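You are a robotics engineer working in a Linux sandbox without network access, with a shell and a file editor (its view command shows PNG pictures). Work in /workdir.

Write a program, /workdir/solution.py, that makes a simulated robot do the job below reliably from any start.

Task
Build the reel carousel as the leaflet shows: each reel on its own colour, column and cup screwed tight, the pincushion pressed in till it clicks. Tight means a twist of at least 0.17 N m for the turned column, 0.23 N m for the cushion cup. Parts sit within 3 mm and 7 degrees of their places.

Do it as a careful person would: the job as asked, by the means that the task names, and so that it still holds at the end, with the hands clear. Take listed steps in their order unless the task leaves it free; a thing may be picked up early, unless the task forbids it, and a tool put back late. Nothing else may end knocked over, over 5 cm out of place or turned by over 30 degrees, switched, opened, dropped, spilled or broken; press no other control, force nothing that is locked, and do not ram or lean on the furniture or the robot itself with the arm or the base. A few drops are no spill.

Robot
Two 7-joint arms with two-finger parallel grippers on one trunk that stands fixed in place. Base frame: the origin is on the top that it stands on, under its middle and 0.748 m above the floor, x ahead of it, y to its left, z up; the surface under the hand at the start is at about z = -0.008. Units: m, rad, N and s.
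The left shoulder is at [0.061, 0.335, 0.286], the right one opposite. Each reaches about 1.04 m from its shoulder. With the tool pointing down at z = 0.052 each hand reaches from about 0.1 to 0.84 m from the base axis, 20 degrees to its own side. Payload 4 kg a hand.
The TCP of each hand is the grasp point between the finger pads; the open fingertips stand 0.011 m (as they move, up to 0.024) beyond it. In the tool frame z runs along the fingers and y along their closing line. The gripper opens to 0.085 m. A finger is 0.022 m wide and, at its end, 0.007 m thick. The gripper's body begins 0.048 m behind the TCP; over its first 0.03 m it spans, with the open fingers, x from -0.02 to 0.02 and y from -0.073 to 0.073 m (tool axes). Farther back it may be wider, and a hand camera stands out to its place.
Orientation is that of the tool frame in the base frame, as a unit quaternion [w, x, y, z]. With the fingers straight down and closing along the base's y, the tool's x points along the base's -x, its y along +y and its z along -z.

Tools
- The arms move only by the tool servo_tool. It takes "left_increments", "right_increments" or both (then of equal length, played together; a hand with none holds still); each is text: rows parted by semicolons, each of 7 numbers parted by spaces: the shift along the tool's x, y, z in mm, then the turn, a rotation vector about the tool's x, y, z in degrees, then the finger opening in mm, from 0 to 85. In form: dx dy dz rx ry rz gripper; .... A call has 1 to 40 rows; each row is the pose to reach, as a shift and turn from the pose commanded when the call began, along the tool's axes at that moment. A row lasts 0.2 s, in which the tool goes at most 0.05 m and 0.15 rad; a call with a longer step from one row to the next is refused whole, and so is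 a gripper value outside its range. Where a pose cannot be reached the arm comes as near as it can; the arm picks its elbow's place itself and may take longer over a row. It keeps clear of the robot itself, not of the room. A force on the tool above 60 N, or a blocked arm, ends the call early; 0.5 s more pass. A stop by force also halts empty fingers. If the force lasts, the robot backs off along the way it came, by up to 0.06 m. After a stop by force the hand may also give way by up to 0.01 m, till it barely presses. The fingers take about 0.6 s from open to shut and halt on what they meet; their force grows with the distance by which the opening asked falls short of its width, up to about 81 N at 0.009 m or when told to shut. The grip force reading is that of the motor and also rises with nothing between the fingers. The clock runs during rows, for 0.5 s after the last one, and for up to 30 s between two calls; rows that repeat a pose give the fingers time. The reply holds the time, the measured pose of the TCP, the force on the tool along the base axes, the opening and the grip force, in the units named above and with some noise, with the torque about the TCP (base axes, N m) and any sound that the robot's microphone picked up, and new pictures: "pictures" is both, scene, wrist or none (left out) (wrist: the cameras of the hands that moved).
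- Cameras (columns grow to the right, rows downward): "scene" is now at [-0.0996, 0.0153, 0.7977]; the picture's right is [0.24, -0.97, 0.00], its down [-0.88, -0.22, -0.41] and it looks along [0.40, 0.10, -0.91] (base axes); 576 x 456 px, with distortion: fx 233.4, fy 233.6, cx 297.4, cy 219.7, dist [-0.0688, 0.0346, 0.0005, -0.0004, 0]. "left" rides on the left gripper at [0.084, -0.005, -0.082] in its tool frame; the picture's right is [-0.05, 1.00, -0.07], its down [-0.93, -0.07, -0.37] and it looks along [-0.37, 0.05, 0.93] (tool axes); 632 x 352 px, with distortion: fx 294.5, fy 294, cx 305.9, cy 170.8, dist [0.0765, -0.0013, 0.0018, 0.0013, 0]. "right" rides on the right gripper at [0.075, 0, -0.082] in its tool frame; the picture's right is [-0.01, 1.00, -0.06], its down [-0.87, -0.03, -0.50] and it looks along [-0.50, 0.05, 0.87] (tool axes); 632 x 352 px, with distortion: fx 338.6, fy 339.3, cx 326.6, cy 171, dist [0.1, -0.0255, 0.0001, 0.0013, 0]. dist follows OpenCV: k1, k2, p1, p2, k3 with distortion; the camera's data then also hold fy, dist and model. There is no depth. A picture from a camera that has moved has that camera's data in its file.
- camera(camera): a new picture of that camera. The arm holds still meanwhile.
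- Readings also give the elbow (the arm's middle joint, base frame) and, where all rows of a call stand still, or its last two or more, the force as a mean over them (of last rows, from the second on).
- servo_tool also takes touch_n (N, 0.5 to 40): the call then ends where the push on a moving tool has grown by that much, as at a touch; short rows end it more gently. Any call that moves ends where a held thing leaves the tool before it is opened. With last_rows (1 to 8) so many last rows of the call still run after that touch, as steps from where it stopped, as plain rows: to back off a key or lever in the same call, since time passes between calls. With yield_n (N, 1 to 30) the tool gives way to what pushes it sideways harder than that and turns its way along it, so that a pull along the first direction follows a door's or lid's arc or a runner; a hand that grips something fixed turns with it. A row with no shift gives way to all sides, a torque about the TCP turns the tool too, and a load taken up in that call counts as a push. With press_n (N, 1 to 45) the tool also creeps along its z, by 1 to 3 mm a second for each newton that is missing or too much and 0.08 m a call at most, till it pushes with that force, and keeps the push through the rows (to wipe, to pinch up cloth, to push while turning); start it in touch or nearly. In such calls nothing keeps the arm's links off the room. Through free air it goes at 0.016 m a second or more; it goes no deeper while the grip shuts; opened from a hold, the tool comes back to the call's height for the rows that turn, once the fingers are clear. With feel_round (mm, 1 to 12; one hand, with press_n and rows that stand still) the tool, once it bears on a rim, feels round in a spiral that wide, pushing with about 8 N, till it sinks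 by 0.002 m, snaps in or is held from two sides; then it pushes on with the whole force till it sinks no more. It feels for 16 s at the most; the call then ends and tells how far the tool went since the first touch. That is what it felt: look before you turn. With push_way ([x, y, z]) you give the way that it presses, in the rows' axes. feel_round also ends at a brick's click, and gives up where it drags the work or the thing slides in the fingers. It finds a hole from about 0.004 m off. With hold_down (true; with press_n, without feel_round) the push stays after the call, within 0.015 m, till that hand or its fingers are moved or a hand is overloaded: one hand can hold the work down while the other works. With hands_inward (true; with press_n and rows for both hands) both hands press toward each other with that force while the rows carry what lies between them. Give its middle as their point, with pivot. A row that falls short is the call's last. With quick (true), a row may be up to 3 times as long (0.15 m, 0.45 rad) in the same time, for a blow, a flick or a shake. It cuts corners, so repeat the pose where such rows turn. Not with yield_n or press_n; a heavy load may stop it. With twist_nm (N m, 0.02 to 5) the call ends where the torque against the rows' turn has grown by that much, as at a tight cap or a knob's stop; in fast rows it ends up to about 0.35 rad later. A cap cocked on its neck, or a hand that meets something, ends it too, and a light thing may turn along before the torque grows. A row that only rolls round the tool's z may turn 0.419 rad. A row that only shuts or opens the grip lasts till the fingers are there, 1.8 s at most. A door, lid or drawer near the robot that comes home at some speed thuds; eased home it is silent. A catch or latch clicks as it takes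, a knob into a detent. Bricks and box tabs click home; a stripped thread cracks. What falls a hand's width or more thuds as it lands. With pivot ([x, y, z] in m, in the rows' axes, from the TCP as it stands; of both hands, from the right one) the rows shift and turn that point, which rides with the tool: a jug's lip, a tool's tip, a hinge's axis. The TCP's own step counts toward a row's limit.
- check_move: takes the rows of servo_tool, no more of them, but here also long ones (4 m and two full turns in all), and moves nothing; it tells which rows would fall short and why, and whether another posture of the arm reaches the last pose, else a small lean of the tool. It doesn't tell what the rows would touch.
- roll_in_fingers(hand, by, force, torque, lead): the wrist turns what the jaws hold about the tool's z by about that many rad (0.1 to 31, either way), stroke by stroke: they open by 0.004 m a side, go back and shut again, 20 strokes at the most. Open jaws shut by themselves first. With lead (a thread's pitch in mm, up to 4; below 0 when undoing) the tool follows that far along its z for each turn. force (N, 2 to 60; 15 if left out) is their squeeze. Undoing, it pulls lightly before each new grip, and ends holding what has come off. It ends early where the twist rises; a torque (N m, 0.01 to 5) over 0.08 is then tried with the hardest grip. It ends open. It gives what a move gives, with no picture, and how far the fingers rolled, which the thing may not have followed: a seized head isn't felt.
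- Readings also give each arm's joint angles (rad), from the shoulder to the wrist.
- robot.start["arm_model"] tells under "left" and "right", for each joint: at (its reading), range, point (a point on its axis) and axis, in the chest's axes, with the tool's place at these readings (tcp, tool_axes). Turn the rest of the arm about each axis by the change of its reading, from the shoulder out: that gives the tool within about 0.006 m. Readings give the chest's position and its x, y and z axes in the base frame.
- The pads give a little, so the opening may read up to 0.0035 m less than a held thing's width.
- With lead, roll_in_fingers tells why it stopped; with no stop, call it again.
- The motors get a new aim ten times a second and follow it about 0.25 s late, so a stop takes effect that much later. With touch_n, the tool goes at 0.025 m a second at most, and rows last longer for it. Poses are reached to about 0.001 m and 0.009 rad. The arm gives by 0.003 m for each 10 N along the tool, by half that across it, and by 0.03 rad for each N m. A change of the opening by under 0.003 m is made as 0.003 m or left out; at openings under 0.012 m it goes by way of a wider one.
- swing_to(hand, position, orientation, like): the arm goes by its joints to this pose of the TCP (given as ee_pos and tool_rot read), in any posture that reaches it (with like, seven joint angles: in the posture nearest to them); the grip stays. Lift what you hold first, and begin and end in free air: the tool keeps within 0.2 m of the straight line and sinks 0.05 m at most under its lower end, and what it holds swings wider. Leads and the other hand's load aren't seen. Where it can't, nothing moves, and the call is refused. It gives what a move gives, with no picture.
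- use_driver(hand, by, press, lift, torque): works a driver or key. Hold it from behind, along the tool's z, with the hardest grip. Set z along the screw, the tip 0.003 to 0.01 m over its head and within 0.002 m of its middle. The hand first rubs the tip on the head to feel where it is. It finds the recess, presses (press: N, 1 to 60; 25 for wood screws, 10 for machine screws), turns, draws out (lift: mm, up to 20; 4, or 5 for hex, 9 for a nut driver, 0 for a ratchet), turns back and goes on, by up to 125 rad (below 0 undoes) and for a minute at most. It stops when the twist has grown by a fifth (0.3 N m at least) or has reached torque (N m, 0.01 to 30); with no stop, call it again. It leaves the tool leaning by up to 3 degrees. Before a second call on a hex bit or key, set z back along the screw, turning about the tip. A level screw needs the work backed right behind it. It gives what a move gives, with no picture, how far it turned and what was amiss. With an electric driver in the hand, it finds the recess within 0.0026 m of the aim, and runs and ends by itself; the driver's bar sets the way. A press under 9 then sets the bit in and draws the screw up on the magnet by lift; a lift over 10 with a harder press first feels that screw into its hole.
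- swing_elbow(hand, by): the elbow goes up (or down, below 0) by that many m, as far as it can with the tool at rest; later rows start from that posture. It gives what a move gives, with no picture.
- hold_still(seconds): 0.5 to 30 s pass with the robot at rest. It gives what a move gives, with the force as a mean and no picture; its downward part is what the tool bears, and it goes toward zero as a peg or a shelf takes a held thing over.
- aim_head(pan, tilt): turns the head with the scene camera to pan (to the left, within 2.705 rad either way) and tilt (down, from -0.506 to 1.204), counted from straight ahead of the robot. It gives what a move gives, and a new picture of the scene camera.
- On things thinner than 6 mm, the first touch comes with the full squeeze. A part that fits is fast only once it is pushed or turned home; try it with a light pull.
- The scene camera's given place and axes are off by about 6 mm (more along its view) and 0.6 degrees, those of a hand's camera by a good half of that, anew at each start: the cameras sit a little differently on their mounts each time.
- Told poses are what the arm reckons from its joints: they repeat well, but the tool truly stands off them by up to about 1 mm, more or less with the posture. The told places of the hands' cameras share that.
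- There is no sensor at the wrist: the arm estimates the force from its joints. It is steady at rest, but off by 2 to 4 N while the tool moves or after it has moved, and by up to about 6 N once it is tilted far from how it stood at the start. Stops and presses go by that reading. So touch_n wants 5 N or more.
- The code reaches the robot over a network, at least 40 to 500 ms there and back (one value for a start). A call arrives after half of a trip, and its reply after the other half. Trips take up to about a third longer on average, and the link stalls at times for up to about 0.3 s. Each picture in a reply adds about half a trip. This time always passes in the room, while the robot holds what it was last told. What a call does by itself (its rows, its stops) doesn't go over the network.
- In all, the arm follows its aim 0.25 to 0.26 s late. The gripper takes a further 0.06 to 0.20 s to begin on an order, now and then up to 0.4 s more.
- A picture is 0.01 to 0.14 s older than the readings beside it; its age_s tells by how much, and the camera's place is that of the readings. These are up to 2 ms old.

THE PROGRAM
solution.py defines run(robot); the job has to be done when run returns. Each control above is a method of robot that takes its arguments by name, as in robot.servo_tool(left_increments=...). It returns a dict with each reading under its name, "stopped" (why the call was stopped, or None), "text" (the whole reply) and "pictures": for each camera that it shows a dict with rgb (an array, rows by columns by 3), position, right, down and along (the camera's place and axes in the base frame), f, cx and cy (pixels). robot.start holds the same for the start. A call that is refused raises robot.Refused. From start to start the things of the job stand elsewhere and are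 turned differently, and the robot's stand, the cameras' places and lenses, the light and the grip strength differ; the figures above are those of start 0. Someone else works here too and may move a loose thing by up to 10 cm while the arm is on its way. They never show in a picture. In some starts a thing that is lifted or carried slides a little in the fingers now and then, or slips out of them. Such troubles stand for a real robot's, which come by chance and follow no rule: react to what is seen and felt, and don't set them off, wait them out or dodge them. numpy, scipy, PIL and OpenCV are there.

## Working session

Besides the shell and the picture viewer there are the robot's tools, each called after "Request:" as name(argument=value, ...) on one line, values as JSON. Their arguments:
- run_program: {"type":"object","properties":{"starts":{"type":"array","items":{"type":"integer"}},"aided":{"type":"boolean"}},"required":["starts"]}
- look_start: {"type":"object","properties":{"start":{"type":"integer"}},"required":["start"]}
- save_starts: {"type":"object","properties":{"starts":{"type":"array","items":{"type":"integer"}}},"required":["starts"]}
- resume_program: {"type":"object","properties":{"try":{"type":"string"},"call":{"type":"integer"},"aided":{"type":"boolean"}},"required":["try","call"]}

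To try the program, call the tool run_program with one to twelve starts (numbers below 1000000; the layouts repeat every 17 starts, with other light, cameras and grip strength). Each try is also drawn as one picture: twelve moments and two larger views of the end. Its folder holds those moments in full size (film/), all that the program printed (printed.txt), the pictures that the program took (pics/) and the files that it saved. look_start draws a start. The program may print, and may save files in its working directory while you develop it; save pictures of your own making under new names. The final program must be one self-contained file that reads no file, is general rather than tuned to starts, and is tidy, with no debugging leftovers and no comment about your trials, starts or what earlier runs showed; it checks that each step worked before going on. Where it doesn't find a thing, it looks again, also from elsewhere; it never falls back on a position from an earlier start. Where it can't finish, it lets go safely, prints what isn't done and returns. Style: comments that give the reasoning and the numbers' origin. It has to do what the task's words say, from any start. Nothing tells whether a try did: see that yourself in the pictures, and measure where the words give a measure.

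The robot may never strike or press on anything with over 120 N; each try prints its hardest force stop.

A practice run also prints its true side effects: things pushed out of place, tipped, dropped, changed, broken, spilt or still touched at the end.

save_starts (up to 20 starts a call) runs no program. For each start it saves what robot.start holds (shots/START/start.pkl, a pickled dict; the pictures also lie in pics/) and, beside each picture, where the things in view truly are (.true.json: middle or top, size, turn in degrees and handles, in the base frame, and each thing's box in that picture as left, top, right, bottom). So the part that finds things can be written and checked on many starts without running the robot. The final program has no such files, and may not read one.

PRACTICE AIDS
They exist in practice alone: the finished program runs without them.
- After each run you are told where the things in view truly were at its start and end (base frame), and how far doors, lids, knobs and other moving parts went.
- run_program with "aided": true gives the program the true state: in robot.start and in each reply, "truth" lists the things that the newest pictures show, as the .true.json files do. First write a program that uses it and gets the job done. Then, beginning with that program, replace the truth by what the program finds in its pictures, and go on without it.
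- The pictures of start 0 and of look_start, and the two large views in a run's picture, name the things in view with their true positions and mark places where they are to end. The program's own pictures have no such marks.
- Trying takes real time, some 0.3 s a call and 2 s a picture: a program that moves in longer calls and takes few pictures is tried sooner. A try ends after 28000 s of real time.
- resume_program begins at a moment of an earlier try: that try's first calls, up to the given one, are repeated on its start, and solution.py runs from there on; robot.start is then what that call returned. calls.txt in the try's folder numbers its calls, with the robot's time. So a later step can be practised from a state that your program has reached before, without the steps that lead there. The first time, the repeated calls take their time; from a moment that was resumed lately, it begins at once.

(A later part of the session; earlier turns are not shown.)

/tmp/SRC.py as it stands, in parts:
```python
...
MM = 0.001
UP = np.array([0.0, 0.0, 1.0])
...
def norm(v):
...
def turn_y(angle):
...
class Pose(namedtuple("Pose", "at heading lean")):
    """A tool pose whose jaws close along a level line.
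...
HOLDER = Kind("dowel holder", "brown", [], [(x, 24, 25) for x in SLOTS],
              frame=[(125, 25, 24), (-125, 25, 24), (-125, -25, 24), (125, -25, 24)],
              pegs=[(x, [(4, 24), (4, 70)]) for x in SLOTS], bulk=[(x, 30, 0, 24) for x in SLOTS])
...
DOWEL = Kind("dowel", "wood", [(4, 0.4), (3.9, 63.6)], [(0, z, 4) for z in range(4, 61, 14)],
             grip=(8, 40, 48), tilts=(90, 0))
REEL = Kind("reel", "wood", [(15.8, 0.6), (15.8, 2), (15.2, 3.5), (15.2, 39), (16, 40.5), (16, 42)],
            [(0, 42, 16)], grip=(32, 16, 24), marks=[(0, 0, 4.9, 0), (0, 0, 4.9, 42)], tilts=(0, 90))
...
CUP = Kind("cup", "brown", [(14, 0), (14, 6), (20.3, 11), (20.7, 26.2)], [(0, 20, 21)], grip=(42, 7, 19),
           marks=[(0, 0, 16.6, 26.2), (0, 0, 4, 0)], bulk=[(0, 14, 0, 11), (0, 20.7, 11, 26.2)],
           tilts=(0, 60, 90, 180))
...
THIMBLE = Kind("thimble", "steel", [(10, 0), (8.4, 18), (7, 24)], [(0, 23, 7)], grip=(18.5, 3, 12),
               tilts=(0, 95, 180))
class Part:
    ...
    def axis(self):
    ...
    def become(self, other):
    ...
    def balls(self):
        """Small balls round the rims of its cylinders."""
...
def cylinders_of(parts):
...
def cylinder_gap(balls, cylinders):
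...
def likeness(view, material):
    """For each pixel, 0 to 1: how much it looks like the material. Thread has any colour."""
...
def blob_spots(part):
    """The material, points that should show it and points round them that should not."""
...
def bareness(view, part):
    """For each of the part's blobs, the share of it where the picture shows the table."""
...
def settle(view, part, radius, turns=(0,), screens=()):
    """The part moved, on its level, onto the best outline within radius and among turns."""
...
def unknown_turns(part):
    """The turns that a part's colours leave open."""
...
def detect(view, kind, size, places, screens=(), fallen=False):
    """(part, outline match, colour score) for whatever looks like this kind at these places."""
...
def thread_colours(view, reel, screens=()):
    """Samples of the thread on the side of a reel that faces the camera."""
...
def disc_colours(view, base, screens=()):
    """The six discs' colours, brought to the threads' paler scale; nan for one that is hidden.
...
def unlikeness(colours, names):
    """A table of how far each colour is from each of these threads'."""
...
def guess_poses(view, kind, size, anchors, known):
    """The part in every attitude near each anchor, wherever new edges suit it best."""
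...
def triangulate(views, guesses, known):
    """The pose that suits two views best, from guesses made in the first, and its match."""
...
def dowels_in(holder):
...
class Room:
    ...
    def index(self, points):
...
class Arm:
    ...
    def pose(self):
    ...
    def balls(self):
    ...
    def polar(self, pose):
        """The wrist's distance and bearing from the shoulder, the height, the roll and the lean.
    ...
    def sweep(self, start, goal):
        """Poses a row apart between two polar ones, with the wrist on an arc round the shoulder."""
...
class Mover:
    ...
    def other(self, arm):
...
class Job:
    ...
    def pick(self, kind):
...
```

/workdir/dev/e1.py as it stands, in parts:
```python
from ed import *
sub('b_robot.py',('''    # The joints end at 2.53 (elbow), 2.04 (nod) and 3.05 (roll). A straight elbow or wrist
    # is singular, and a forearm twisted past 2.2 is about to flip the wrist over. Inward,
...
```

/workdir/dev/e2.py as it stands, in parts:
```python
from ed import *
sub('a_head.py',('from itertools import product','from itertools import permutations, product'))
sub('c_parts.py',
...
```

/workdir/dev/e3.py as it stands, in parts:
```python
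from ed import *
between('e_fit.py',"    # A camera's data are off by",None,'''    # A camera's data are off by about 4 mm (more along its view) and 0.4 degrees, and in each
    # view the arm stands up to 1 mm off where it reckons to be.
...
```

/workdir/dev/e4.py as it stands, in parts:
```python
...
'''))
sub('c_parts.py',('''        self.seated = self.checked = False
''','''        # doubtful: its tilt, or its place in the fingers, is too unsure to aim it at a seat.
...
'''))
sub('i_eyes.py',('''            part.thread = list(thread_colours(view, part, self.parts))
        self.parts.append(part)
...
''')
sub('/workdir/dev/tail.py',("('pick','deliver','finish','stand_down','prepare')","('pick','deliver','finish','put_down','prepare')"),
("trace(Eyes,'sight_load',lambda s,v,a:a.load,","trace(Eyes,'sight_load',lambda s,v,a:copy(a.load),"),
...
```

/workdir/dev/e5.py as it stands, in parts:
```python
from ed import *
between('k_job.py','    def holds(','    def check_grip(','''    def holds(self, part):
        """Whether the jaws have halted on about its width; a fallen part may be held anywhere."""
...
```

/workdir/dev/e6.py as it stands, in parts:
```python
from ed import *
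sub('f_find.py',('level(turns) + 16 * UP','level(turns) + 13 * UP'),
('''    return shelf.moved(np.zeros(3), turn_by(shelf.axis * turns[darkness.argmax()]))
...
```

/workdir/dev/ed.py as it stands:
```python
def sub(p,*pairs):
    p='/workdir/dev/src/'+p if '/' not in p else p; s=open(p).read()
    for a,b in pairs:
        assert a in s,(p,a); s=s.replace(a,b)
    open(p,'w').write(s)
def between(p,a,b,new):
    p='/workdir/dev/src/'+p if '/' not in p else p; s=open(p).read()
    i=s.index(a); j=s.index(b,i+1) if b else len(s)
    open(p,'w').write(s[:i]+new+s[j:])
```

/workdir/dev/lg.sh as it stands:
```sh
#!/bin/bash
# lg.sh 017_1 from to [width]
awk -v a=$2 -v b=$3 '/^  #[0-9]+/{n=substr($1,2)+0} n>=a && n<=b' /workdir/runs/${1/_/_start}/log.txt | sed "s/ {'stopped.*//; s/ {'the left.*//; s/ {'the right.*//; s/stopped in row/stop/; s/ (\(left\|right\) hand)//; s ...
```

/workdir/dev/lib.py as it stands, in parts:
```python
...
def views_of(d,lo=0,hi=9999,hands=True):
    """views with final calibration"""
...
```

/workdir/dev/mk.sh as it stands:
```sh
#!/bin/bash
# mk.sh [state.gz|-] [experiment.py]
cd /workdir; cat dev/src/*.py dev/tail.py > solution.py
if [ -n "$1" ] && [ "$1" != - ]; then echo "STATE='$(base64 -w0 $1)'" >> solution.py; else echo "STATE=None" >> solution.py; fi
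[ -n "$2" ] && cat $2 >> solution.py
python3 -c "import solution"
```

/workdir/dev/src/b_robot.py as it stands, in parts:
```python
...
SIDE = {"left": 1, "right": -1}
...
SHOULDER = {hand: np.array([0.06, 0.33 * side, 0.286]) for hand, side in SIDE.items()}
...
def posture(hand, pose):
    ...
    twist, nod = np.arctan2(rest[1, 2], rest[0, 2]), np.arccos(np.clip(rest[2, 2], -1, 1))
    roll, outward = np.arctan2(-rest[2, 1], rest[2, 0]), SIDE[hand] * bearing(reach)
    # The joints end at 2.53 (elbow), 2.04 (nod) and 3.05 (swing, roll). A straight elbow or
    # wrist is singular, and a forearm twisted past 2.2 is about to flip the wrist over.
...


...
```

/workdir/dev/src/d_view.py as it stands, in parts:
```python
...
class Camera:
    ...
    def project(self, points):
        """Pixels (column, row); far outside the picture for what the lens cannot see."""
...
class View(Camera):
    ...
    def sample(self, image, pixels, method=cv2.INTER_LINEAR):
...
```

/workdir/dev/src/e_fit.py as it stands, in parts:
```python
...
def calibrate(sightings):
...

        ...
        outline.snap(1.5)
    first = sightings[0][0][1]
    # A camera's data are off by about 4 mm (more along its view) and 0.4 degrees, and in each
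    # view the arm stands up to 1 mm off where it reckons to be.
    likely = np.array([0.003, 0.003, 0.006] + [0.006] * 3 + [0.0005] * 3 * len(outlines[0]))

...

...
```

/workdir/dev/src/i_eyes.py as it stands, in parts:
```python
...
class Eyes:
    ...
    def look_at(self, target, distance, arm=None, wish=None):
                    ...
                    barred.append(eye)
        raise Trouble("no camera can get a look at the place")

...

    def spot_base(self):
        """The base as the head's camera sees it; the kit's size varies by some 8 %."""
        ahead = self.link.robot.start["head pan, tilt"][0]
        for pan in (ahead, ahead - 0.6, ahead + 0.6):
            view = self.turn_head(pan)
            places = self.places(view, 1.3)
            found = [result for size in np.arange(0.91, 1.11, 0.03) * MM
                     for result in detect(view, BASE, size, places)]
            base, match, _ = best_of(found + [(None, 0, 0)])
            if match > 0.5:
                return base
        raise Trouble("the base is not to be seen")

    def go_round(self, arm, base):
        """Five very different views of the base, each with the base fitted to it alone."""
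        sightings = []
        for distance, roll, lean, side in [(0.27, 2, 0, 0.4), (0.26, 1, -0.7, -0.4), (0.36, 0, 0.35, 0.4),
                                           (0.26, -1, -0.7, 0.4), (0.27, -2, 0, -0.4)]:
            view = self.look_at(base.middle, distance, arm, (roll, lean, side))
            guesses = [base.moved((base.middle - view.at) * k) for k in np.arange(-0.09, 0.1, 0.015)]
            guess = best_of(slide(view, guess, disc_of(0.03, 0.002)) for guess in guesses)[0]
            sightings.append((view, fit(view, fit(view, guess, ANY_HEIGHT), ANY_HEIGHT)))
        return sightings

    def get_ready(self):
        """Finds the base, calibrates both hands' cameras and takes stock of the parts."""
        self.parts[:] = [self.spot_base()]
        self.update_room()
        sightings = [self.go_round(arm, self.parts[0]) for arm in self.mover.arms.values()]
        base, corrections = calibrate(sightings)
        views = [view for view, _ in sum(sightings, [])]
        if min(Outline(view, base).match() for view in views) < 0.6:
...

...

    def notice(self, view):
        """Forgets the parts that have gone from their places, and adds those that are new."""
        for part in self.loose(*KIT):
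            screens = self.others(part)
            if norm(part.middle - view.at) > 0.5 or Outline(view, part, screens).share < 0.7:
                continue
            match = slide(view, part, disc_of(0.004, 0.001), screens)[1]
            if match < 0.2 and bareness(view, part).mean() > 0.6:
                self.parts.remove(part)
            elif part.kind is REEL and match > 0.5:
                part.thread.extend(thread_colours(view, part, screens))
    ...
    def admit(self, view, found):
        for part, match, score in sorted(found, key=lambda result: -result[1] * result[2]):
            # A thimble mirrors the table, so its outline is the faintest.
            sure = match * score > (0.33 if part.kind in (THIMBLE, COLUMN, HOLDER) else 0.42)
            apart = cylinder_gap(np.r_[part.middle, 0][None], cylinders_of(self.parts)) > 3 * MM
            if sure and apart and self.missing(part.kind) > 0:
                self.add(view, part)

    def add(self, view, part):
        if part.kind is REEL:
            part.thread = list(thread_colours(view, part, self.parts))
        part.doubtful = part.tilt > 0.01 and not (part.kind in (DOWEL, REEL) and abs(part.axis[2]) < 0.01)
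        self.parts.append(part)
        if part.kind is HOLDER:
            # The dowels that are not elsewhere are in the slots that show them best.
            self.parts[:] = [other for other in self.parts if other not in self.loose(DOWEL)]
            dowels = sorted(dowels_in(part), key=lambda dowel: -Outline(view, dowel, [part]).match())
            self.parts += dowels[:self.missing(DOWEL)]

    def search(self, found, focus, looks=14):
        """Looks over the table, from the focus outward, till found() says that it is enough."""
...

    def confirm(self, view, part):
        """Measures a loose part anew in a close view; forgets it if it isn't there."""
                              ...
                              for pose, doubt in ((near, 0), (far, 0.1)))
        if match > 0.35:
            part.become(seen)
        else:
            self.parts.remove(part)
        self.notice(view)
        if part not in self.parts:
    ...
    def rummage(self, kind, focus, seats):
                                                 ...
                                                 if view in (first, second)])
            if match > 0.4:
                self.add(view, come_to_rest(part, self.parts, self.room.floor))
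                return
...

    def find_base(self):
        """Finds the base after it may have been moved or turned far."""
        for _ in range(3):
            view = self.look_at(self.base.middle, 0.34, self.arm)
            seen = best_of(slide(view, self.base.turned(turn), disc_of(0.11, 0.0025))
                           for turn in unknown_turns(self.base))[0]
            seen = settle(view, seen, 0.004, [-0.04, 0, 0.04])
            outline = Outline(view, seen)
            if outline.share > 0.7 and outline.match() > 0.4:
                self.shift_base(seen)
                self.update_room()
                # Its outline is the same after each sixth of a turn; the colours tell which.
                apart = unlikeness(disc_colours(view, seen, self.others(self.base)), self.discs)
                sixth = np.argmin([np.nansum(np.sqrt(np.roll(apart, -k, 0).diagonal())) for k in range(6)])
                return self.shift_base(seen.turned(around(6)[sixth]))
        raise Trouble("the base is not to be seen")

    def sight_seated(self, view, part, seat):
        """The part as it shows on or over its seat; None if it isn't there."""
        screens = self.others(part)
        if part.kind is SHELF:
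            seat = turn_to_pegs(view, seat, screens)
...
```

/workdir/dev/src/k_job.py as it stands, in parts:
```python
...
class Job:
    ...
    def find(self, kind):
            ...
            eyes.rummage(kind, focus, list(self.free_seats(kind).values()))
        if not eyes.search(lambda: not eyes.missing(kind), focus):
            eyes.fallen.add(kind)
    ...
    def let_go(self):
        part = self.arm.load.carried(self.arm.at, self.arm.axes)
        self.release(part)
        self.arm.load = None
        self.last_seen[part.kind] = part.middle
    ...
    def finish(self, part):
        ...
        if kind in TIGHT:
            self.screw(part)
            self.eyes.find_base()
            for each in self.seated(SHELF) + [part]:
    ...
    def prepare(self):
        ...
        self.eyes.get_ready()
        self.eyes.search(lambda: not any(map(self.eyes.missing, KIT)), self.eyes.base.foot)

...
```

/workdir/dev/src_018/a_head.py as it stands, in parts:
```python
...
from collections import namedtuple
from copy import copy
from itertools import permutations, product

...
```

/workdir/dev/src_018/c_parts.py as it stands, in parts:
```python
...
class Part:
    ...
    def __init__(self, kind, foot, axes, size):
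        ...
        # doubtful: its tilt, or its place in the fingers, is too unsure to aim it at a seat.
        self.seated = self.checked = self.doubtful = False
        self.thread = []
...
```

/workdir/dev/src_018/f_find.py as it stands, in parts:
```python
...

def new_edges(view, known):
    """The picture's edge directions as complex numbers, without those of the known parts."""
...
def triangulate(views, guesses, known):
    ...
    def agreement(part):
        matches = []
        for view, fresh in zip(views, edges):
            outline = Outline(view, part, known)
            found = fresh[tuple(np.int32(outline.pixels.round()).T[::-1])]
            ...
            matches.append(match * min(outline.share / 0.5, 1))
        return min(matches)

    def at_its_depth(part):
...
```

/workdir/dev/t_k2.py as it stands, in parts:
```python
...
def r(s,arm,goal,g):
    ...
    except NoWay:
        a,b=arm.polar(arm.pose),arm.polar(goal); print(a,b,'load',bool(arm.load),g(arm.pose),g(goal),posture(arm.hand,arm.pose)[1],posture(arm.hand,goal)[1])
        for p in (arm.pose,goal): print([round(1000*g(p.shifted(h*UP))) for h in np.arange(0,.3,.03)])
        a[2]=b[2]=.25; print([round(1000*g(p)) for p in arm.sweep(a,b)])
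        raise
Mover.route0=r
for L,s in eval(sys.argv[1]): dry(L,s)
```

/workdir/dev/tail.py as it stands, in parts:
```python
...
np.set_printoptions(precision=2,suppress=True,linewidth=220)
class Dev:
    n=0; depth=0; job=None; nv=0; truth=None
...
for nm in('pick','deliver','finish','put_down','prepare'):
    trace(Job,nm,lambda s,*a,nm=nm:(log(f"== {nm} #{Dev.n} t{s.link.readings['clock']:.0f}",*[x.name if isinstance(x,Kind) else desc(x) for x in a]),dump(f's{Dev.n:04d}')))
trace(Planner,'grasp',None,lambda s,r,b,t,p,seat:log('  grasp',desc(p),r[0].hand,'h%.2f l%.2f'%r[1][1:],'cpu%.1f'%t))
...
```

```bash
cd /workdir/dev && python3 - <<'E'
from ed import *
sub('i_eyes.py',('''    def notice(self, view):
        """Forgets the parts that have gone from their places, and adds those that are new."""
        for part in self.loose(*KIT):
            screens = self.others(part)
            if norm(part.middle - view.at) > 0.5 or Outline(view, part, screens).share < 0.7:
                continue
''','''    def forget(self, part):
        """The holder and the dowels in it are found, and doubted, as one."""
        group = self.loose(HOLDER) + [dowel for dowel in self.loose(DOWEL) if dowel.plumb]
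        gone = group if part in group else [part]
        self.parts[:] = [other for other in self.parts if other not in gone]

    def notice(self, view):
        """Forgets the parts that have gone from their places, and adds those that are new."""
        for holder in self.loose(HOLDER):
            if norm(holder.middle - view.at) < 0.5 and bareness(view, holder).max() > 0.6:
                self.forget(holder)
        for part in self.loose(*KIT):
            screens = self.others(part)
            if norm(part.middle - view.at) > 0.5 or Outline(view, part, screens).share < 0.7:
                continue
'''),
('''                self.parts.remove(part)
            elif part.kind is REEL''','''                self.forget(part)
            elif part.kind is REEL'''),
('key=lambda result: -result[1] * result[2]','key=lambda result: -result[1] ** 2 * result[2]'),
('''        if match > 0.35:
            part.become(seen)
        else:
            self.parts.remove(part)
''','''        if match > (0.33 if part.kind is THIMBLE else 0.42):
            part.become(seen)
        else:
            self.forget(part)
'''),
('''            self.parts[:] = [other for other in self.parts if other not in self.loose(DOWEL)]
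''',''),
('''        part.doubtful = part.tilt > 0.01 and not (part.kind in (DOWEL, REEL) and abs(part.axis[2]) < 0.01)
''','''        part.doubtful = part.tilt > 0.01 and not (part.kind in (DOWEL, REEL) and abs(part.axis[2]) < 0.01)
        if part.kind is HOLDER:
            self.parts[:] = [other for other in self.parts if not (other in self.loose(DOWEL) and other.plumb)]
'''))
between('i_eyes.py','    def add(self','    def search','''    def add(self, view, part):
        if part.kind is REEL:
            part.thread = list(thread_colours(view, part, self.parts))
        part.doubtful = part.tilt > 0.01 and not (part.kind in (DOWEL, REEL) and abs(part.axis[2]) < 0.01)
        self.parts.append(part)
        if part.kind is HOLDER:
            # The dowels that are not elsewhere are in the slots that show them best.
            self.forget(part)
            dowels = sorted(dowels_in(part), key=lambda dowel: -Outline(view, dowel, [part]).match())
            self.parts += [part] + dowels[:self.missing(DOWEL)]

''')
E
cat > t_u.py <<'E'
# rummage test on pairs of views of the same scene
from lib import *
import random
rng=random.Random(int(sys.argv[2]))
def run(vs,kind,known,focus,size,floor):
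    S=[]
    for view in vs:
        anchors=[]
        for point in np.vstack([part.balls()[:, :3] for part in known]+[focus.copy()]):
            point[2] = max(point[2], floor + 0.015) + kind.radius * MM / 2
            if (norm((point - focus)[:2]) < 0.16 and view.shows(view.project(point[None]))[0] and all(norm((point - other) * [1, 1, 1.5]) > 0.055 for other in anchors)): anchors.append(point)
        S.append((view,guess_poses(view,kind,size,anchors,known)))
    return best_of(triangulate([a,b],g,known) for (a,g),(b,_) in permutations(S,2))
def like(vs,p):
    m,ins,_=blob_spots(p); return ' '.join('%.1f'%v.sample(likeness(v,m),v.project(ins)).mean() for v in vs)
for d in sys.argv[1].split(','):
    V=list(views_of(d,0,36)); j=V[0].job; V=V[:10]
    for kind in (DOWEL,REEL,THIMBLE,CUP):
        vs=rng.sample(V,2)
        p,m=run(vs,kind,j.parts,j.eyes.base.middle,j.eyes.base.size,j.room.floor)
        out='%s %s neg %.2f (%s) tilt%.0f'%(d,kind.name,m,p and like(vs,p),np.degrees(p.tilt) if p else 0)
        for t in j.eyes.loose(kind):
            W=[v for v in V if Outline(v,t,j.eyes.others(t)).share>0.7 and norm(v.at-t.middle)<0.4]
            if len(W)>1:
                vs=sorted(W,key=lambda v:norm(v.at-t.middle))[:2]; p,m=run(vs,kind,j.eyes.others(t),t.middle+[.01,.01,0],t.size,j.room.floor)
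                out+=' | pos %.2f (%s) err%.0f tilt%.0f'%(m,like(vs,p),1000*norm(p.middle-t.middle),np.degrees(p.tilt)); break
        print(out,flush=True)
E
OMP_NUM_THREADS=1 python3 t_u.py 017_0,017_1,017_3,017_5,017_6,018_8,018_11,018_15 1;  cat /tmp/k1 | grep -a '[a-z]' | cut -c1-230
```

```text
017_0 dowel neg 0.43 (0.5 0.0) tilt64
017_0 reel neg 0.43 (0.6 0.7) tilt17 | pos 0.83 (1.0 1.0) err2 tilt1
017_0 thimble neg 0.41 (0.4 0.3) tilt129 | pos 0.65 (1.0 1.0) err2 tilt0
017_0 cup neg 0.23 (0.0 0.0) tilt61 | pos 0.74 (0.3 0.7) err14 tilt40
017_1 dowel neg 0.48 (0.0 0.0) tilt78
017_1 reel neg 0.23 (1.0 1.0) tilt29 | pos 0.81 (0.9 0.4) err2 tilt4
017_1 thimble neg 0.62 (0.0 0.0) tilt0 | pos 0.45 (1.0 1.0) err3 tilt1
017_1 cup neg 0.65 (0.0 0.0) tilt76 | pos 0.64 (0.4 0.9) err4 tilt11
017_3 dowel neg 0.48 (0.8 0.5) tilt57
017_3 reel neg 0.22 (1.0 1.0) tilt41 | pos 0.61 (1.0 1.0) err0 tilt1
017_3 thimble neg 0.42 (0.0 0.2) tilt161
017_3 cup neg 0.27 (0.1 0.1) tilt94
017_5 dowel neg 0.32 (0.3 0.2) tilt76
017_5 reel neg 0.29 (1.0 1.0) tilt28 | pos 0.88 (1.0 1.0) err3 tilt0
017_5 thimble neg 0.38 (0.0 0.3) tilt142
017_5 cup neg 0.48 (0.0 0.0) tilt20
017_6 dowel neg 0.63 (0.0 0.0) tilt60
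017_6 reel neg 0.31 (1.0 1.0) tilt36 | pos 0.80 (1.0 1.0) err1 tilt0
017_6 thimble neg 0.48 (0.2 0.2) tilt156 | pos 0.63 (1.0 1.0) err24 tilt6
017_6 cup neg 0.37 (0.0 0.0) tilt125 | pos 0.69 (0.6 0.2) err30 tilt35
018_8 dowel neg 0.49 (0.3 0.4) tilt30
018_8 reel neg 0.23 (1.0 1.0) tilt18 | pos 0.85 (1.0 0.9) err1 tilt1
018_8 thimble neg 0.40 (0.2 0.2) tilt157 | pos 0.72 (1.0 1.0) err2 tilt1
018_8 cup neg 0.31 (0.0 0.0) tilt0
018_11 dowel neg 0.42 (0.2 0.1) tilt48 | pos 0.35 (0.4 0.1) err116 tilt59
018_11 reel neg 0.29 (1.0 1.0) tilt12 | pos 0.77 (0.8 1.0) err3 tilt5
018_11 thimble neg 0.58 (0.0 0.1) tilt15 | pos 0.57 (1.0 1.0) err3 tilt2
018_11 cup neg 0.27 (0.0 0.0) tilt141
018_15 dowel neg 0.66 (0.0 0.0) tilt60 | pos 0.49 (1.0 0.7) err89 tilt93
018_15 reel neg 0.22 (1.0 1.0) tilt23 | pos 0.84 (1.0 1.0) err0 tilt1
018_15 thimble neg 0.53 (0.3 0.4) tilt6
018_15 cup neg 0.30 (0.3 0.3) tilt15
1 | 3 | 14 | FAIL column[0.28 0.72] y-110: the left hand finds no free way
6 | 3 | 13 | down column
7 | 3 | 10 | tight-2 column[0.39 0.72] y-168
10 | 3 | 9 | tight-10 column[0.35 0.66] y-5
11 | 3 | 14 | down column
12 | 3 | 7 | tight-2 column[0.49 0.36] y-62
15 | 3 | 10 | down cup
0 | 4 | 11 | down column
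1 | 4 | 17 | FAIL column[0.33 0.72] y90: the left hand finds no free way | down cup
2 | 4 | 11 | FAIL column[0.54 0.49] y88: the left hand finds no free way
4 | 4 | 10 | tight-2 column[0.51 0.37] y77
5 | 4 | 10 | down cup
7 | 4 | 8 | tight-1 column[0.38 0.71] y-154
8 | 4 | 12 | tight0 cup[ 0.17 -0.27] y0
10 | 4 | 12 | FAIL column[0.34 0.61] y123: the left hand finds no free way
11 | 4 | 10 | down column
1 | 5 | 11 | slow2s/30mm
2 | 5 | 9 | tight-1 dowel[0.2  0.46] y0
5 | 5 | 10 | down cup
6 | 5 | 14 | down column
10 | 5 | 9 | tight-1 dowel[0.19 0.48] y0
15 | 5 | 13 | down cup
2 | 6 | 10 | tight-1 dowel[0.2  0.46] y0
7 | 6 | 13 | tight-4 column[0.27 0.68] y38 | down cup
10 | 6 | 14 | tight-6 column[0.32 0.65] y10 | FAIL column[0.32 0.65] y10: the left hand finds no free way
11 | 6 | 16 | tight3 column[-0.05  0.15] y-67 | FAIL column[-0.05  0.15] y-67: the right hand finds no free way
12 | 6 | 9 | tight3 column[0.4 0.3] y-43 | slow1s/8mm
13 | 6 | 12 | FAIL column[0.31 0.36] y94: the left hand finds no free way
15 | 6 | 13 | down cup
1 | 7 | 11 | down column
2 | 7 | 13 | FAIL column[0.47 0.52] y143: the left hand finds no free way
```

```bash
cd /workdir/dev && pkill -f t_k.py; python3 - <<'E'
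from ed import *
sub('f_find.py',('''        matches = []
        for view, fresh in zip(views, edges):
''','''        matches, (material, spots, _) = [], blob_spots(part)
        for view, fresh in zip(views, edges):
'''),
('''        return min(matches)
''','''        # Edges alone are often matched by chance, or by things that are not of the kit.
        alike = np.mean([view.sample(likeness(view, material), view.project(spots)) for view in views])
        return min(matches) * min(alike / 0.5, 1) * stands_apart(part, known)
'''),
('''def new_edges''','''def stands_apart(part, known):
    return cylinder_gap(np.r_[part.middle, 0][None], cylinders_of(known)) > 2 * MM


def new_edges'''))
sub('/workdir/dev/t_k2.py',("        raise\n","""        a,b=arm.polar(arm.pose),arm.polar(goal)
        for dr in (0.03,.06,.1): c=b+[dr,0,.15,0,0]; print([round(1000*g(p)) for p in arm.sweep(c,b)])
        import traceback; tb=sys.exc_info()[2].tb_next.tb_frame.f_locals; print(tb['most'],tb['best_corners'],[round(1000*tb['spare'](p)) for p in tb['best']])
        raise
"""))
E
OMP_NUM_THREADS=1 python3 t_k2.py "[(0,1)]"
```

```text
[ 0.59  0.34  0.09 -0.67  0.3 ] [ 0.26 -0.39  0.08  1.44 -1.27] load True 0.021476984654591042 0.05398448956012726 0.8002465238071343 0.22414150036944402
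[21, 21, 21, 21, 21, 21, 21, 21, 21, -125]
[54, 54, 54, -121, -238, -214, 91, 100, 115, 121]
[59, 55, 48, 44, 41, 40, 43, 44, 47, 54, 66, 83, 101, 124, 147, 140, 113, -132]
[-285, -127, 59, 54]
[-226, -183, 66, 54]
[129, -252, -174, 69, 54]
-0.20390430304755605 [[ 0.62  0.1   0.17 -0.19 -0.08]
 [ 0.27 -0.3   0.18  1.46 -1.1 ]] [17, 5, -16, -37, -57, -76, -94, -86, -78, -68, -56, -46, -33, -18, 1, 23, 40, 60, 80, 110, 86, 54, -200, -204, 25, 32]
0 | 1 | 12 | FAIL column[0.53 0.56] y-19: the left hand finds no free way
```

```bash
cd /workdir/dev && python3 - <<'E'
from lib import *
for r in (0.5,-1):
  for l in (0,0.5,-0.5):
    rest=(turn_y(2.0)).T@Pose(0*UP,r,l).axes; print(r,l,np.arctan2(-rest[2, 1], rest[2, 0]),np.arctan2(rest[1, 2], rest[0, 2]))
E
```

```text
0.5 0 -0.5 0.0
0.5 0.5 -0.4511560360329091 -0.2319580076185049
0.5 -0.5 -0.7162836234041858 0.3535004566011173
-1 0 0.9999999999999999 0.0
-1 0.5 0.8814496848230475 0.41901115750180806
-1 -0.5 1.2768274131146407 -0.5289534677728022
```

```bash
cd /workdir/dev && python3 - <<'E'
from ed import *
sub('b_robot.py',('''    roll, outward = np.arctan2(-rest[2, 1], rest[2, 0]), SIDE[hand] * bearing(reach)
''','''    outward, roll = SIDE[hand] * bearing(reach), wrap(bearing(reach) - pose.heading)
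    roll += wrap(np.arctan2(-rest[2, 1], rest[2, 0]) - roll)
'''))
between('i_eyes.py','    def find_base','    def sight_seated','''    def find_base(self):
        """Finds the base after it may have been moved or turned far."""
        base, before, screens = self.base, copy(self.base), [part for part in self.parts if part.seated]
        for _ in range(3):
            view, results = self.look_at(base.middle, 0.34, self.arm), []
            for turn in unknown_turns(base):
                self.shift_base(before.turned(turn))
                results.append(slide(view, base, disc_of(0.11, 0.0025), screens))
            self.shift_base(best_of(results)[0])
            self.shift_base(settle(view, base, 0.004, [-0.04, 0, 0.04], screens))
            if Outline(view, base, screens).match() < 0.5:
                self.shift_base(before)
            elif Outline(view, base).share > 0.7:
                self.update_room()
                # Its outline is the same after each sixth of a turn; the colours tell which.
                apart = unlikeness(disc_colours(view, base, self.others(base)), self.discs)
                sixth = np.argmin([np.nansum(np.sqrt(np.roll(apart, -k, 0).diagonal())) for k in range(6)])
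                return self.shift_base(base.turned(around(6)[sixth]))
        raise Trouble("the base is not to be seen")

''')
between('i_eyes.py','    def spot_base','    def get_ready','''    def spot_base(self):
        """The base as the head sees it, or a hand if the robot hides it from the head."""
        ahead = self.link.robot.start["head pan, tilt"][0]
        for view in chain(map(self.turn_head, (ahead, ahead - 0.6, ahead + 0.6)),
                          self.survey(0.5 * level(ahead), lambda cells: ~self.room.free[0][cells])):
            places = self.places(view, 1.3)
            # The kit's size varies by some 8 %.
            found = [result for size in np.arange(0.91, 1.11, 0.03) * MM
                     for result in detect(view, BASE, size, places)]
            base, match, _ = best_of(found + [(None, 0, 0)])
            if match > 0.5:
                return base
        raise Trouble("the base is not to be seen")

    def go_round(self, arm, base):
        """Up to five very different views of the base, each with the base fitted to it alone."""
        sightings = []
        for distance, roll, lean, side in [(0.27, 2, 0, 0.4), (0.26, 1, -0.7, -0.4), (0.36, 0, 0.35, 0.4),
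                                           (0.26, -1, -0.7, 0.4), (0.27, -2, 0, -0.4)]:
            with suppress(NoWay):
                view = self.look_at(base.middle, distance, arm, (roll, lean, side))
                guesses = [base.moved((base.middle - view.at) * k) for k in np.arange(-0.09, 0.1, 0.015)]
                guess = best_of(slide(view, guess, disc_of(0.03, 0.002)) for guess in guesses)[0]
                seen = fit(view, fit(view, guess, ANY_HEIGHT), ANY_HEIGHT)
                if Outline(view, seen).match() > 0.5:
                    sightings.append((view, seen))
        return sightings

''')
between('i_eyes.py','    def search','    def confirm','''    def survey(self, focus, promise=lambda cells: 1):
        """Yields views of the table, from the focus outward, where its cells promise most."""
        cells = self.room.cells[::6, ::6][(self.room.top & (self.room.distances[..., 5] > 0))[::6, ::6]]
        cells = np.c_[cells, np.full(len(cells), self.room.floor)]
        cells = cells[np.minimum(*(norm(cells - shoulder) for shoulder in SHOULDER.values())) < 0.8]
        nearness = np.exp(-(norm(cells[:, None] - cells) / 0.1) ** 2)
        hope = promise(self.room.index(cells)) / (1 + (norm((cells - focus)[:, :2]) / 0.3) ** 3)
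        for _ in range(14):
            best = (nearness @ hope).argmax()
            hope *= 1 - 0.7 * nearness[best]
            with suppress(NoWay):
                view = self.look_at(cells[best], 0.36)
                # A part counts as seen only with all of it in the picture.
                whole = view.shows(view.project(cells[:, None] + 0.04 * level(around(6)) + 0.02 * UP))
                hope[whole.all(1) & (norm(cells - view.at) < 0.52)] *= 0.06
                yield view

    def search(self, kinds, focus):
        """Looks over the table till no part of these kinds is missing; tells whether it got there."""
        views = self.survey(focus)
        while any(map(self.missing, kinds)):
            view = next(views, None)
            if view is None:
                return False
            self.notice(view)
        return True

''')
sub('i_eyes.py',('raise Trouble("no camera can get a look','raise NoWay("no camera can get a look'),
('''            apart = cylinder_gap(np.r_[part.middle, 0][None], cylinders_of(self.parts)) > 3 * MM
            if sure and apart and''','''            if sure and stands_apart(part, self.parts) and'''),
('''        base, corrections = calibrate(sightings)
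''','''        if max(map(len, sightings)) < 4:
            raise Trouble("the hands' cameras don't see enough of the base")
        base, corrections = calibrate(sightings)
'''),
('if match > 0.4:\n                self.add','if match > 0.44:\n                self.add'))
sub('e_fit.py',('first = sightings[0][0][1]','first = max(sightings, key=len)[0][1]'),('3 * len(outlines[0])','3 * max(map(len, outlines))'))
sub('k_job.py',('eyes.search(lambda: not eyes.missing(kind), focus)','eyes.search([kind], focus)'),
('search(lambda: not any(map(self.eyes.missing, KIT)), self','search(KIT, self'),
('''            self.screw(part)
''','''            if not part.tight:
                self.screw(part)
'''),
('''                self.release(part)
                return self.rise_from(part)''','''                part.tight = True
                self.release(part)
                return self.rise_from(part)'''))
sub('c_parts.py',('self.seated = self.checked =','self.seated = self.tight = self.checked ='))
sub('a_head.py',('from copy import','from contextlib import suppress\nfrom copy import'),('import permutations','import chain, permutations'))
sub('/workdir/dev/tail.py',('class Dev:','Part.tight=Part.doubtful=False\nclass Dev:'),("*[x.name if isinstance(x,Kind) else desc(x) for x in a]","*[x.name if isinstance(x,Kind) else desc(x) for x in a[-1:]]"))
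E
./mk.sh runs/018_start16/s0341.gz; cd dev 2>/dev/null; export OMP_NUM_THREADS=1 OPENBLAS_NUM_THREADS=1; cat > t_k3.py <<'E'
from t_k import *
for L,s in eval(sys.argv[1]): dry(L,s)
E
python3 t_k3.py "[(0,1),(10,2),(1,3),(1,4),(2,4),(10,4),(10,6),(11,6),(13,6),(2,7)]"
cat > x8.py <<'E'
def experiment(j):
    j.install(CUP)
E
./mk.sh runs/018_start16/s0341.gz dev/x8.py
```

```text
0 | 1 | 8
10 | 2 | 11 | tight1 column[0.31 0.6 ] y135 | tight-1 dowel[0.19 0.48] y0
1 | 3 | 10
1 | 4 | 16 | tight0 column[0.33 0.72] y90 | down cup
2 | 4 | 9
10 | 4 | 10
10 | 6 | 10 | tight-0 column[0.32 0.65] y10 | down column
11 | 6 | 10 | down column
13 | 6 | 11
2 | 7 | 10
```

Request:
resume_program(try="018_start16", call=341, aided=true)

```text
start 16: the program ran to its end; ended at 933 s after 79 calls; force stops 0; side effects: none; picture: runs/019_start16/film.png
truly, at the start (base frame, m): carousel base middle [0.308, 0.262, 0.01], turned -99.0 degrees; reel dowel middle [0.342, 0.64, 0.033], turned -83.0 degrees; red cotton reel middle [0.381, 0.096, 0.014], turned -175.0 degrees; reel dowel middle [0.352, 0.598, 0.033], turned 109.0 degrees; blue cotton reel middle [0.372, -0.031, 0.014], turned 21.0 degrees; reel dowel middle [0.362, 0.556, 0.033], turned 136.0 degrees; green cotton reel middle [0.494, 0.139, 0.014], turned -93.0 degrees; reel dowel middle [0.372, 0.514, 0.033], turned -153.0 degrees; white cotton reel middle [0.284, -0.01, 0.014], turned 10.0 degrees; reel dowel middle [0.382, 0.472, 0.033], turned 8.0 degrees; purple cotton reel middle [0.461, 0.233, 0.014], turned 103.0 degrees; reel dowel middle [0.392, 0.43, 0.033], turned 177.0 degrees; black cotton reel middle [0.118, 0.186, 0.014], turned 20.0 degrees; thimble shelf middle [0.052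, 0.49, 0.004], turned -160.0 degrees; steel thimble middle [0.121, 0.006, 0.005], turned -76.0 degrees; steel thimble middle [0.204, 0.141, 0.005], turned -46.0 degrees
truly, at the end (base frame, m): carousel base middle [0.309, 0.267, 0.01], turned -103.0 degrees; reel dowel middle [0.362, 0.219, 0.033], turned -53.0 degrees; red cotton reel middle [0.295, 0.197, 0.038], turned 126.0 degrees; reel dowel middle [0.294, 0.197, 0.033], turned 79.0 degrees; blue cotton reel middle [0.362, 0.219, 0.038], turned -173.0 degrees; green cotton reel middle [0.377, 0.288, 0.038], turned -77.0 degrees; white cotton reel middle [0.326, 0.335, 0.038], turned -128.0 degrees; purple cotton reel middle [0.258, 0.315, 0.038], turned -93.0 degrees; reel dowel middle [0.377, 0.288, 0.033], turned 143.0 degrees; black cotton reel middle [0.241, 0.245, 0.038], turned 80.0 degrees; thimble shelf middle [0.309, 0.267, 0.13], turned 77.0 degrees; steel thimble middle [0.121, 0.006, 0.005], turned -76.0 degrees; steel thimble middle [0.204, 0.141, 0.005], turned -46.0 degrees; turned column middle [0.309, 0.267, 0.083], turned -29.0 degrees; cushion cup middle [0.309, 0.267, 0.154], turned 163.0 degrees; red pincushion middle [0.149, -0.13, 0.011], turned 163.0 degrees
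```

```bash
cd /workdir/dev && ./lg.sh 019_16 341 350 170; grep -a "TROUBLE\|find_base\|END" ../runs/019_start16/log.txt; ./mk.sh
```

```text
  #342 t772 r n3  [ 158.7 -697.   459.7] h-1.31 l-0.00 F [0.1, 1.8, -2.2] w46.8/47 g0 e0.05 q0.2,0.9,-0.2 
  #343 t774 l n4  [367.9 209.9 360.5] h-0.37 l-0.01 F [2.2, -0.2, -1.0] w58.0/57 g0 e0.00 q-0.0,2.1,0.0 
  #344 swing_to {'hand': 'left', 'position': [0.3679, 0.2099, 0.3605], 'orientation': [-0.001, 0.983, -0.184, 0.004], 'like': [np.float64(0.37096942844583763), 0.05, 0, 1
  #345 t783 l n11  [482.5  38.4 190.4] h-0.50 l0.00 F [-0.3, -0.4, 0.1] w58.0/57 g0 e0.28 q-1.1,1.6,1.1 left hand out of reach, approached as far as the arm can: row 7 (r
!! TROUBLE #345 in pick: left hand out of reach, approached as far as the arm can: row 7 (row 7: joint 1 at its end (1 is at the shoulder); short by 0.009 m and 0.0 rad)
Trying again: left hand out of reach, approached as far as the arm can: row 7 (row 7: joint 1 at its end (1 is at the shoulder); short by 0.009 m and 0.0 rad).
== pick #345 t783 cup
  grasp cup[495.   0.   7.] left h1.57 l-0.00 cpu0.4
  #346 t786 l n6  [330.1 143.1 359. ] h-0.60 l-0.01 F [2.4, -0.6, -0.5] w58.0/57 g0 e0.27 q-0.7,1.2,0.6 
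  #347 swing_elbow {'hand': 'left', 'by': 0.08958590229123742} [2.328, -0.145, 1.592, 1.682, 0.148, 1.456, -0.152]
  #348 swing_to {'hand': 'left', 'position': [0.3303, 0.1429, 0.3588], 'orientation': [0.0, 0.955, -0.297, 0.001], 'like': [np.float64(0.6040084118163461), 0.05, 0, 1.682
  #349 t799 l n20  [493.3  -0.7  75.6] h1.57 l0.01 F [1.6, 0.5, -0.9] w58.0/57 g0 e0.05 q0.8,0.3,-0.3 
  #350 picture left
  confirm [0.1 0.8 0. ] m0.80 
!! TROUBLE #345 in pick: left hand out of reach, approached as far as the arm can: row 7 (row 7: joint 1 at its end (1 is at the shoulder); short by 0.009 m and 0.0 rad)
  find_base [-0.5 -0.1  0. ] dyaw0.003 red-103 [-103.0] cpu0.6
== END #420 t931 cpu4
```

```bash
cd /workdir/dev && grep -a swing_to ../runs/019_start16/log.txt | cut -c100-; grep -a -A1 "swing_to" ../runs/019_start16/calls.txt | cut -c1-400
```

```text
3, -0.184, 0.004], 'like': [np.float64(0.37096942844583763), 0.05, 0, 1.674, 0.028, 1.447, 0.023]} [2.311, -0.035, 1.951, 1.676, 0.035, 1.449, 0.007]
-0.297, 0.001], 'like': [np.float64(0.6040084118163461), 0.05, 0, 1.682, 0.148, 1.456, -0.152]} [0.634, 0.035, 0.031, 1.658, 0.003, 1.443, 0.002]
344 780.2 s swing_to
345 783.0 s servo_tool
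--
348 793.7 s swing_to
349 798.6 s servo_tool
```

```bash
cd /workdir/dev && cat > x8.py <<'E'
def experiment(j):
    arm=j.mover.arms['left']; sw=arm.polar(arm.pose)[1]; rot=arm.reading("tool_rot").tolist()
    def go(r,z,like):
        try: R=j.link.call("swing_to", hand='left', position=(SHOULDER['left']*[1,1,0]+r*level(sw)+z*UP).tolist(), orientation=rot, like=[float(x) for x in like]); log(R['text'][:200].split('clock')[0])
        except Trouble as e: log(e)
    for k in range(3):
        go(0.38,0.36+0.05*k,[-sw,0.17,0,1.4,0,1.6,0])
        go(0.38,0.36,[2.8,-0.17,2.4,1.4,0,1.6,0])
        go(0.33,0.36,[2.3,-0.03,1.95,1.67,0,1.45,0])
E
./mk.sh runs/018_start16/s0341.gz dev/x8.py; cd ..; python3 - <<'E'
s=open('solution.py').read().replace("def experiment(j):\n","def experiment(j):\n    j.link.readings=j.link.robot.start\n"); open('solution.py','w').write(s)
E
```

```text
(no output)
```

Request:
resume_program(try="019_start16", call=343)

```text
start 16: the program ran to its end; ended at 815 s after 9 calls; force stops 0; side effects: none; picture: runs/020_start16/film.png
truly, at the start (base frame, m): carousel base middle [0.308, 0.262, 0.01], turned -99.0 degrees; reel dowel middle [0.342, 0.64, 0.033], turned -83.0 degrees; red cotton reel middle [0.381, 0.096, 0.014], turned -175.0 degrees; reel dowel middle [0.352, 0.598, 0.033], turned 109.0 degrees; blue cotton reel middle [0.372, -0.031, 0.014], turned 21.0 degrees; reel dowel middle [0.362, 0.556, 0.033], turned 136.0 degrees; green cotton reel middle [0.494, 0.139, 0.014], turned -93.0 degrees; reel dowel middle [0.372, 0.514, 0.033], turned -153.0 degrees; white cotton reel middle [0.284, -0.01, 0.014], turned 10.0 degrees; reel dowel middle [0.382, 0.472, 0.033], turned 8.0 degrees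; purple cotton reel middle [0.461, 0.233, 0.014], turned 103.0 degrees; reel dowel middle [0.392, 0.43, 0.033], turned 177.0 degrees; black cotton reel middle [0.118, 0.186, 0.014], turned 20.0 degrees; thimble shelf middle [0.052, 0.49, 0.004], turned -160.0 degrees; steel thimble middle [0.121, 0.006, 0.005], turned -76.0 degrees; steel thimble middle [0.204, 0.141, 0.005], turned -46.0 degrees
truly, at the end (base frame, m): carousel base middle [0.309, 0.267, 0.01], turned -103.0 degrees; red cotton reel middle [0.294, 0.198, 0.038], turned 125.0 degrees; reel dowel middle [0.293, 0.197, 0.033], turned 79.0 degrees; blue cotton reel middle [0.362, 0.219, 0.038], turned -173.0 degrees; green cotton reel middle [0.378, 0.288, 0.038], turned -78.0 degrees; white cotton reel middle [0.326, 0.335, 0.038], turned -128.0 degrees; purple cotton reel middle [0.258, 0.316, 0.038], turned -93.0 degrees; reel dowel middle [0.378, 0.288, 0.033], turned 142.0 degrees; black cotton reel middle [0.24, 0.245, 0.038], turned 80.0 degrees; thimble shelf middle [0.308, 0.267, 0.13], turned 76.0 degrees; steel thimble middle [0.121, 0.006, 0.005], turned -76.0 degrees; steel thimble middle [0.204, 0.141, 0.005], turned -46.0 degrees; turned column middle [0.309, 0.267, 0.083], turned -30.0 degrees; cushion cup middle [0.496, 0.0, 0.006], turned 124.0 degrees; red pincushion middle [0.149, -0.13, 0.011], turned 163.0 degrees; leaflet middle [0.637, 0.247, 0.132], turned -90.0 degrees
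```

```bash
cd /workdir; sed "s/'position.*'like'//" runs/020_start16/log.txt | cut -c1-260
```

```text
  #342 swing_to {'hand': 'left', : [0.37192264622109344, 0.17, 0.0, 1.4, 0.0, 1.6, 0.0]} [3.081, -0.157, 2.693, 1.534, 0.073, 1.459, -0.024]

  #343 swing_to {'hand': 'left', : [2.8, -0.17, 2.4, 1.4, 0.0, 1.6, 0.0]} [2.758, -0.197, 2.271, 1.543, 0.159, 1.464, -0.126]

  #344 swing_to {'hand': 'left', : [2.3, -0.03, 1.95, 1.67, 0.0, 1.45, 0.0]} [2.168, -0.037, 1.798, 1.682, 0.04, 1.442, -0.005]

  #345 swing_to {'hand': 'left', : [0.37192264622109344, 0.17, 0.0, 1.4, 0.0, 1.6, 0.0]} [0.41, 0.15, 0.047, 1.365, -0.003, 1.618, 0.007]

  #346 swing_to {'hand': 'left', : [2.8, -0.17, 2.4, 1.4, 0.0, 1.6, 0.0]} [2.745, -0.202, 2.253, 1.541, 0.164, 1.468, -0.127]

  #347 swing_to {'hand': 'left', : [2.3, -0.03, 1.95, 1.67, 0.0, 1.45, 0.0]} [2.218, -0.037, 1.848, 1.679, 0.042, 1.443, -0.002]

  #348 swing_to {'hand': 'left', : [0.37192264622109344, 0.17, 0.0, 1.4, 0.0, 1.6, 0.0]} [0.452, 0.164, 0.105, 1.187, -0.014, 1.78, 0.016]

  #349 swing_to {'hand': 'left', : [2.8, -0.17, 2.4, 1.4, 0.0, 1.6, 0.0]} [2.731, -0.199, 2.244, 1.545, 0.157, 1.461, -0.126]

  #350 swing_to {'hand': 'left', : [2.3, -0.03, 1.95, 1.67, 0.0, 1.45, 0.0]} [2.217, -0.028, 1.861, 1.682, 0.03, 1.442, 0.01]

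== END #350 t815 cpu1
```

```bash
cd /workdir/dev && python3 - <<'E'
from ed import *
between('h_arm.py','            self.follow(arm, Pose(shoulder','    def travel','''            self.follow(arm, Pose(shoulder * [1, 1, 0] + 0.316 * level(swing) + 0.36 * UP, swing, 0.0), 0, alone)
            for share in (1 / 3, 1 / 2, 1):
                joints = arm.reading("joint angles")
                joints[:3] += share * ([-side * swing, 0, 0] - joints[:3])
                self.link.call("swing_to", hand=arm.hand, position=arm.at.tolist(),
                               orientation=arm.reading("tool_rot").tolist(), like=joints.tolist())

''')
E
cat > x8.py <<'E'
def experiment(j):
    j.pick(CUP)
E
./mk.sh runs/018_start16/s0341.gz dev/x8.py
```

```text
(no output)
```

Request:
resume_program(try="018_start16", call=341)

```text
start 16: the program ran to its end; ended at 796 s after 12 calls; force stops 0; side effects: rc cup is still touched; picture: runs/021_start16/film.png
truly, at the start (base frame, m): carousel base middle [0.308, 0.262, 0.01], turned -99.0 degrees; reel dowel middle [0.342, 0.64, 0.033], turned -83.0 degrees; red cotton reel middle [0.381, 0.096, 0.014], turned -175.0 degrees; reel dowel middle [0.352, 0.598, 0.033], turned 109.0 degrees; blue cotton reel middle [0.372, -0.031, 0.014], turned 21.0 degrees; reel dowel middle [0.362, 0.556, 0.033], turned 136.0 degrees; green cotton reel middle [0.494, 0.139, 0.014], turned -93.0 degrees; reel dowel middle [0.372, 0.514, 0.033], turned -153.0 degrees; white cotton reel middle [0.284, -0.01, 0.014], turned 10.0 degrees; reel dowel middle [0.382, 0.472, 0.033], turned 8.0 degrees; purple cotton reel middle [0.461, 0.233, 0.014], turned 103.0 degrees; reel dowel middle [0.392, 0.43, 0.033], turned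 177.0 degrees; black cotton reel middle [0.118, 0.186, 0.014], turned 20.0 degrees; thimble shelf middle [0.052, 0.49, 0.004], turned -160.0 degrees; steel thimble middle [0.121, 0.006, 0.005], turned -76.0 degrees; steel thimble middle [0.204, 0.141, 0.005], turned -46.0 degrees
truly, at the end (base frame, m): carousel base middle [0.309, 0.267, 0.01], turned -103.0 degrees; red cotton reel middle [0.294, 0.198, 0.038], turned 125.0 degrees; blue cotton reel middle [0.362, 0.219, 0.038], turned -173.0 degrees; purple cotton reel middle [0.258, 0.316, 0.038], turned -93.0 degrees; black cotton reel middle [0.24, 0.245, 0.038], turned 80.0 degrees; thimble shelf middle [0.308, 0.267, 0.13], turned 76.0 degrees; steel thimble middle [0.121, 0.006, 0.005], turned -76.0 degrees; steel thimble middle [0.204, 0.141, 0.005], turned -46.0 degrees; turned column middle [0.309, 0.267, 0.083], turned -30.0 degrees; cushion cup middle [0.496, 0.0, 0.059], turned 124.0 degrees; red pincushion middle [0.149, -0.13, 0.011], turned 163.0 degrees; sail cross middle [0.486, -0.246, 0.036], turned -97.0 degrees; sail holder middle [0.486, -0.246, 0.015], turned -97.0 degrees; leaflet middle [0.637, 0.247, 0.132], turned -90.0 degrees; mill roof middle [0.26, -0.207, 0.027], turned -72.0 degrees; mill tower middle [0.302, -0.293, 0.055], turned -67.0 degrees
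```

```bash
cd /workdir; sed "s/'position.*}//" runs/021_start16/log.txt | cut -c1-200 | head -12; dev/mk.sh
```

```text
== pick #341 t770 cup
  grasp cup[495.   0.   7.] left h5.76 l-0.00 cpu0.4
  #342 t772 r n3  [ 158.1 -696.9  460.1] h-1.31 l-0.00 F [0.5, 2.0, -2.1] Mz -0.15 w46.8/47 g0 e0.05 q0.2,0.9,-0.2 
  #343 t774 l n4  [354.8 215.2 360.6] h-0.37 l-0.00 F [2.3, 0.7, -0.9] Mz -0.09 w58.0/57 g0 e0.02 q0.0,2.1,-0.0 
  #344 swing_to {'hand': 'left',  [1.773, -0.065, 1.353, 1.703, 0.07, 1.457, -0.058]
  #345 swing_to {'hand': 'left',  [1.257, -0.016, 0.883, 1.698, 0.019, 1.454, -0.005]
  #346 swing_to {'hand': 'left',  [1.257, -0.016, 0.881, 1.698, 0.019, 1.454, -0.005]
  #347 t786 l n11  [494.1   0.7  75.5] h-0.52 l-0.00 F [2.2, 0.5, 0.0] Mz -0.21 w58.0/57 g0 e0.11 q0.9,0.6,-0.6 
  #348 picture left
  confirm [ 0.8 -0.3  0. ] m0.88 
  #349 t788 l n1  [495.4  -0.2  59.5] h-0.52 l-0.00 F [2.0, -0.6, 1.2] Mz -0.19 w58.0/57 g0 e0.11 q0.9,0.6,-0.6 
  #350 t790 l n8 {'touch_n': 8} [495.4  -0.3  22. ] h-0.52 l0.00 F [1.2, 1.4, 0.5] Mz -0.05 w58.0/57 g0 e0.11 q0.9,0.6,-0.6 
```

```bash
cd /workdir/dev && sed -i 's/(\[-side \* swing, 0, 0\] - joints/([-side * swing, 0.03, 0] - joints/' src/h_arm.py && ./mk.sh
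```

```text
(no output)
```

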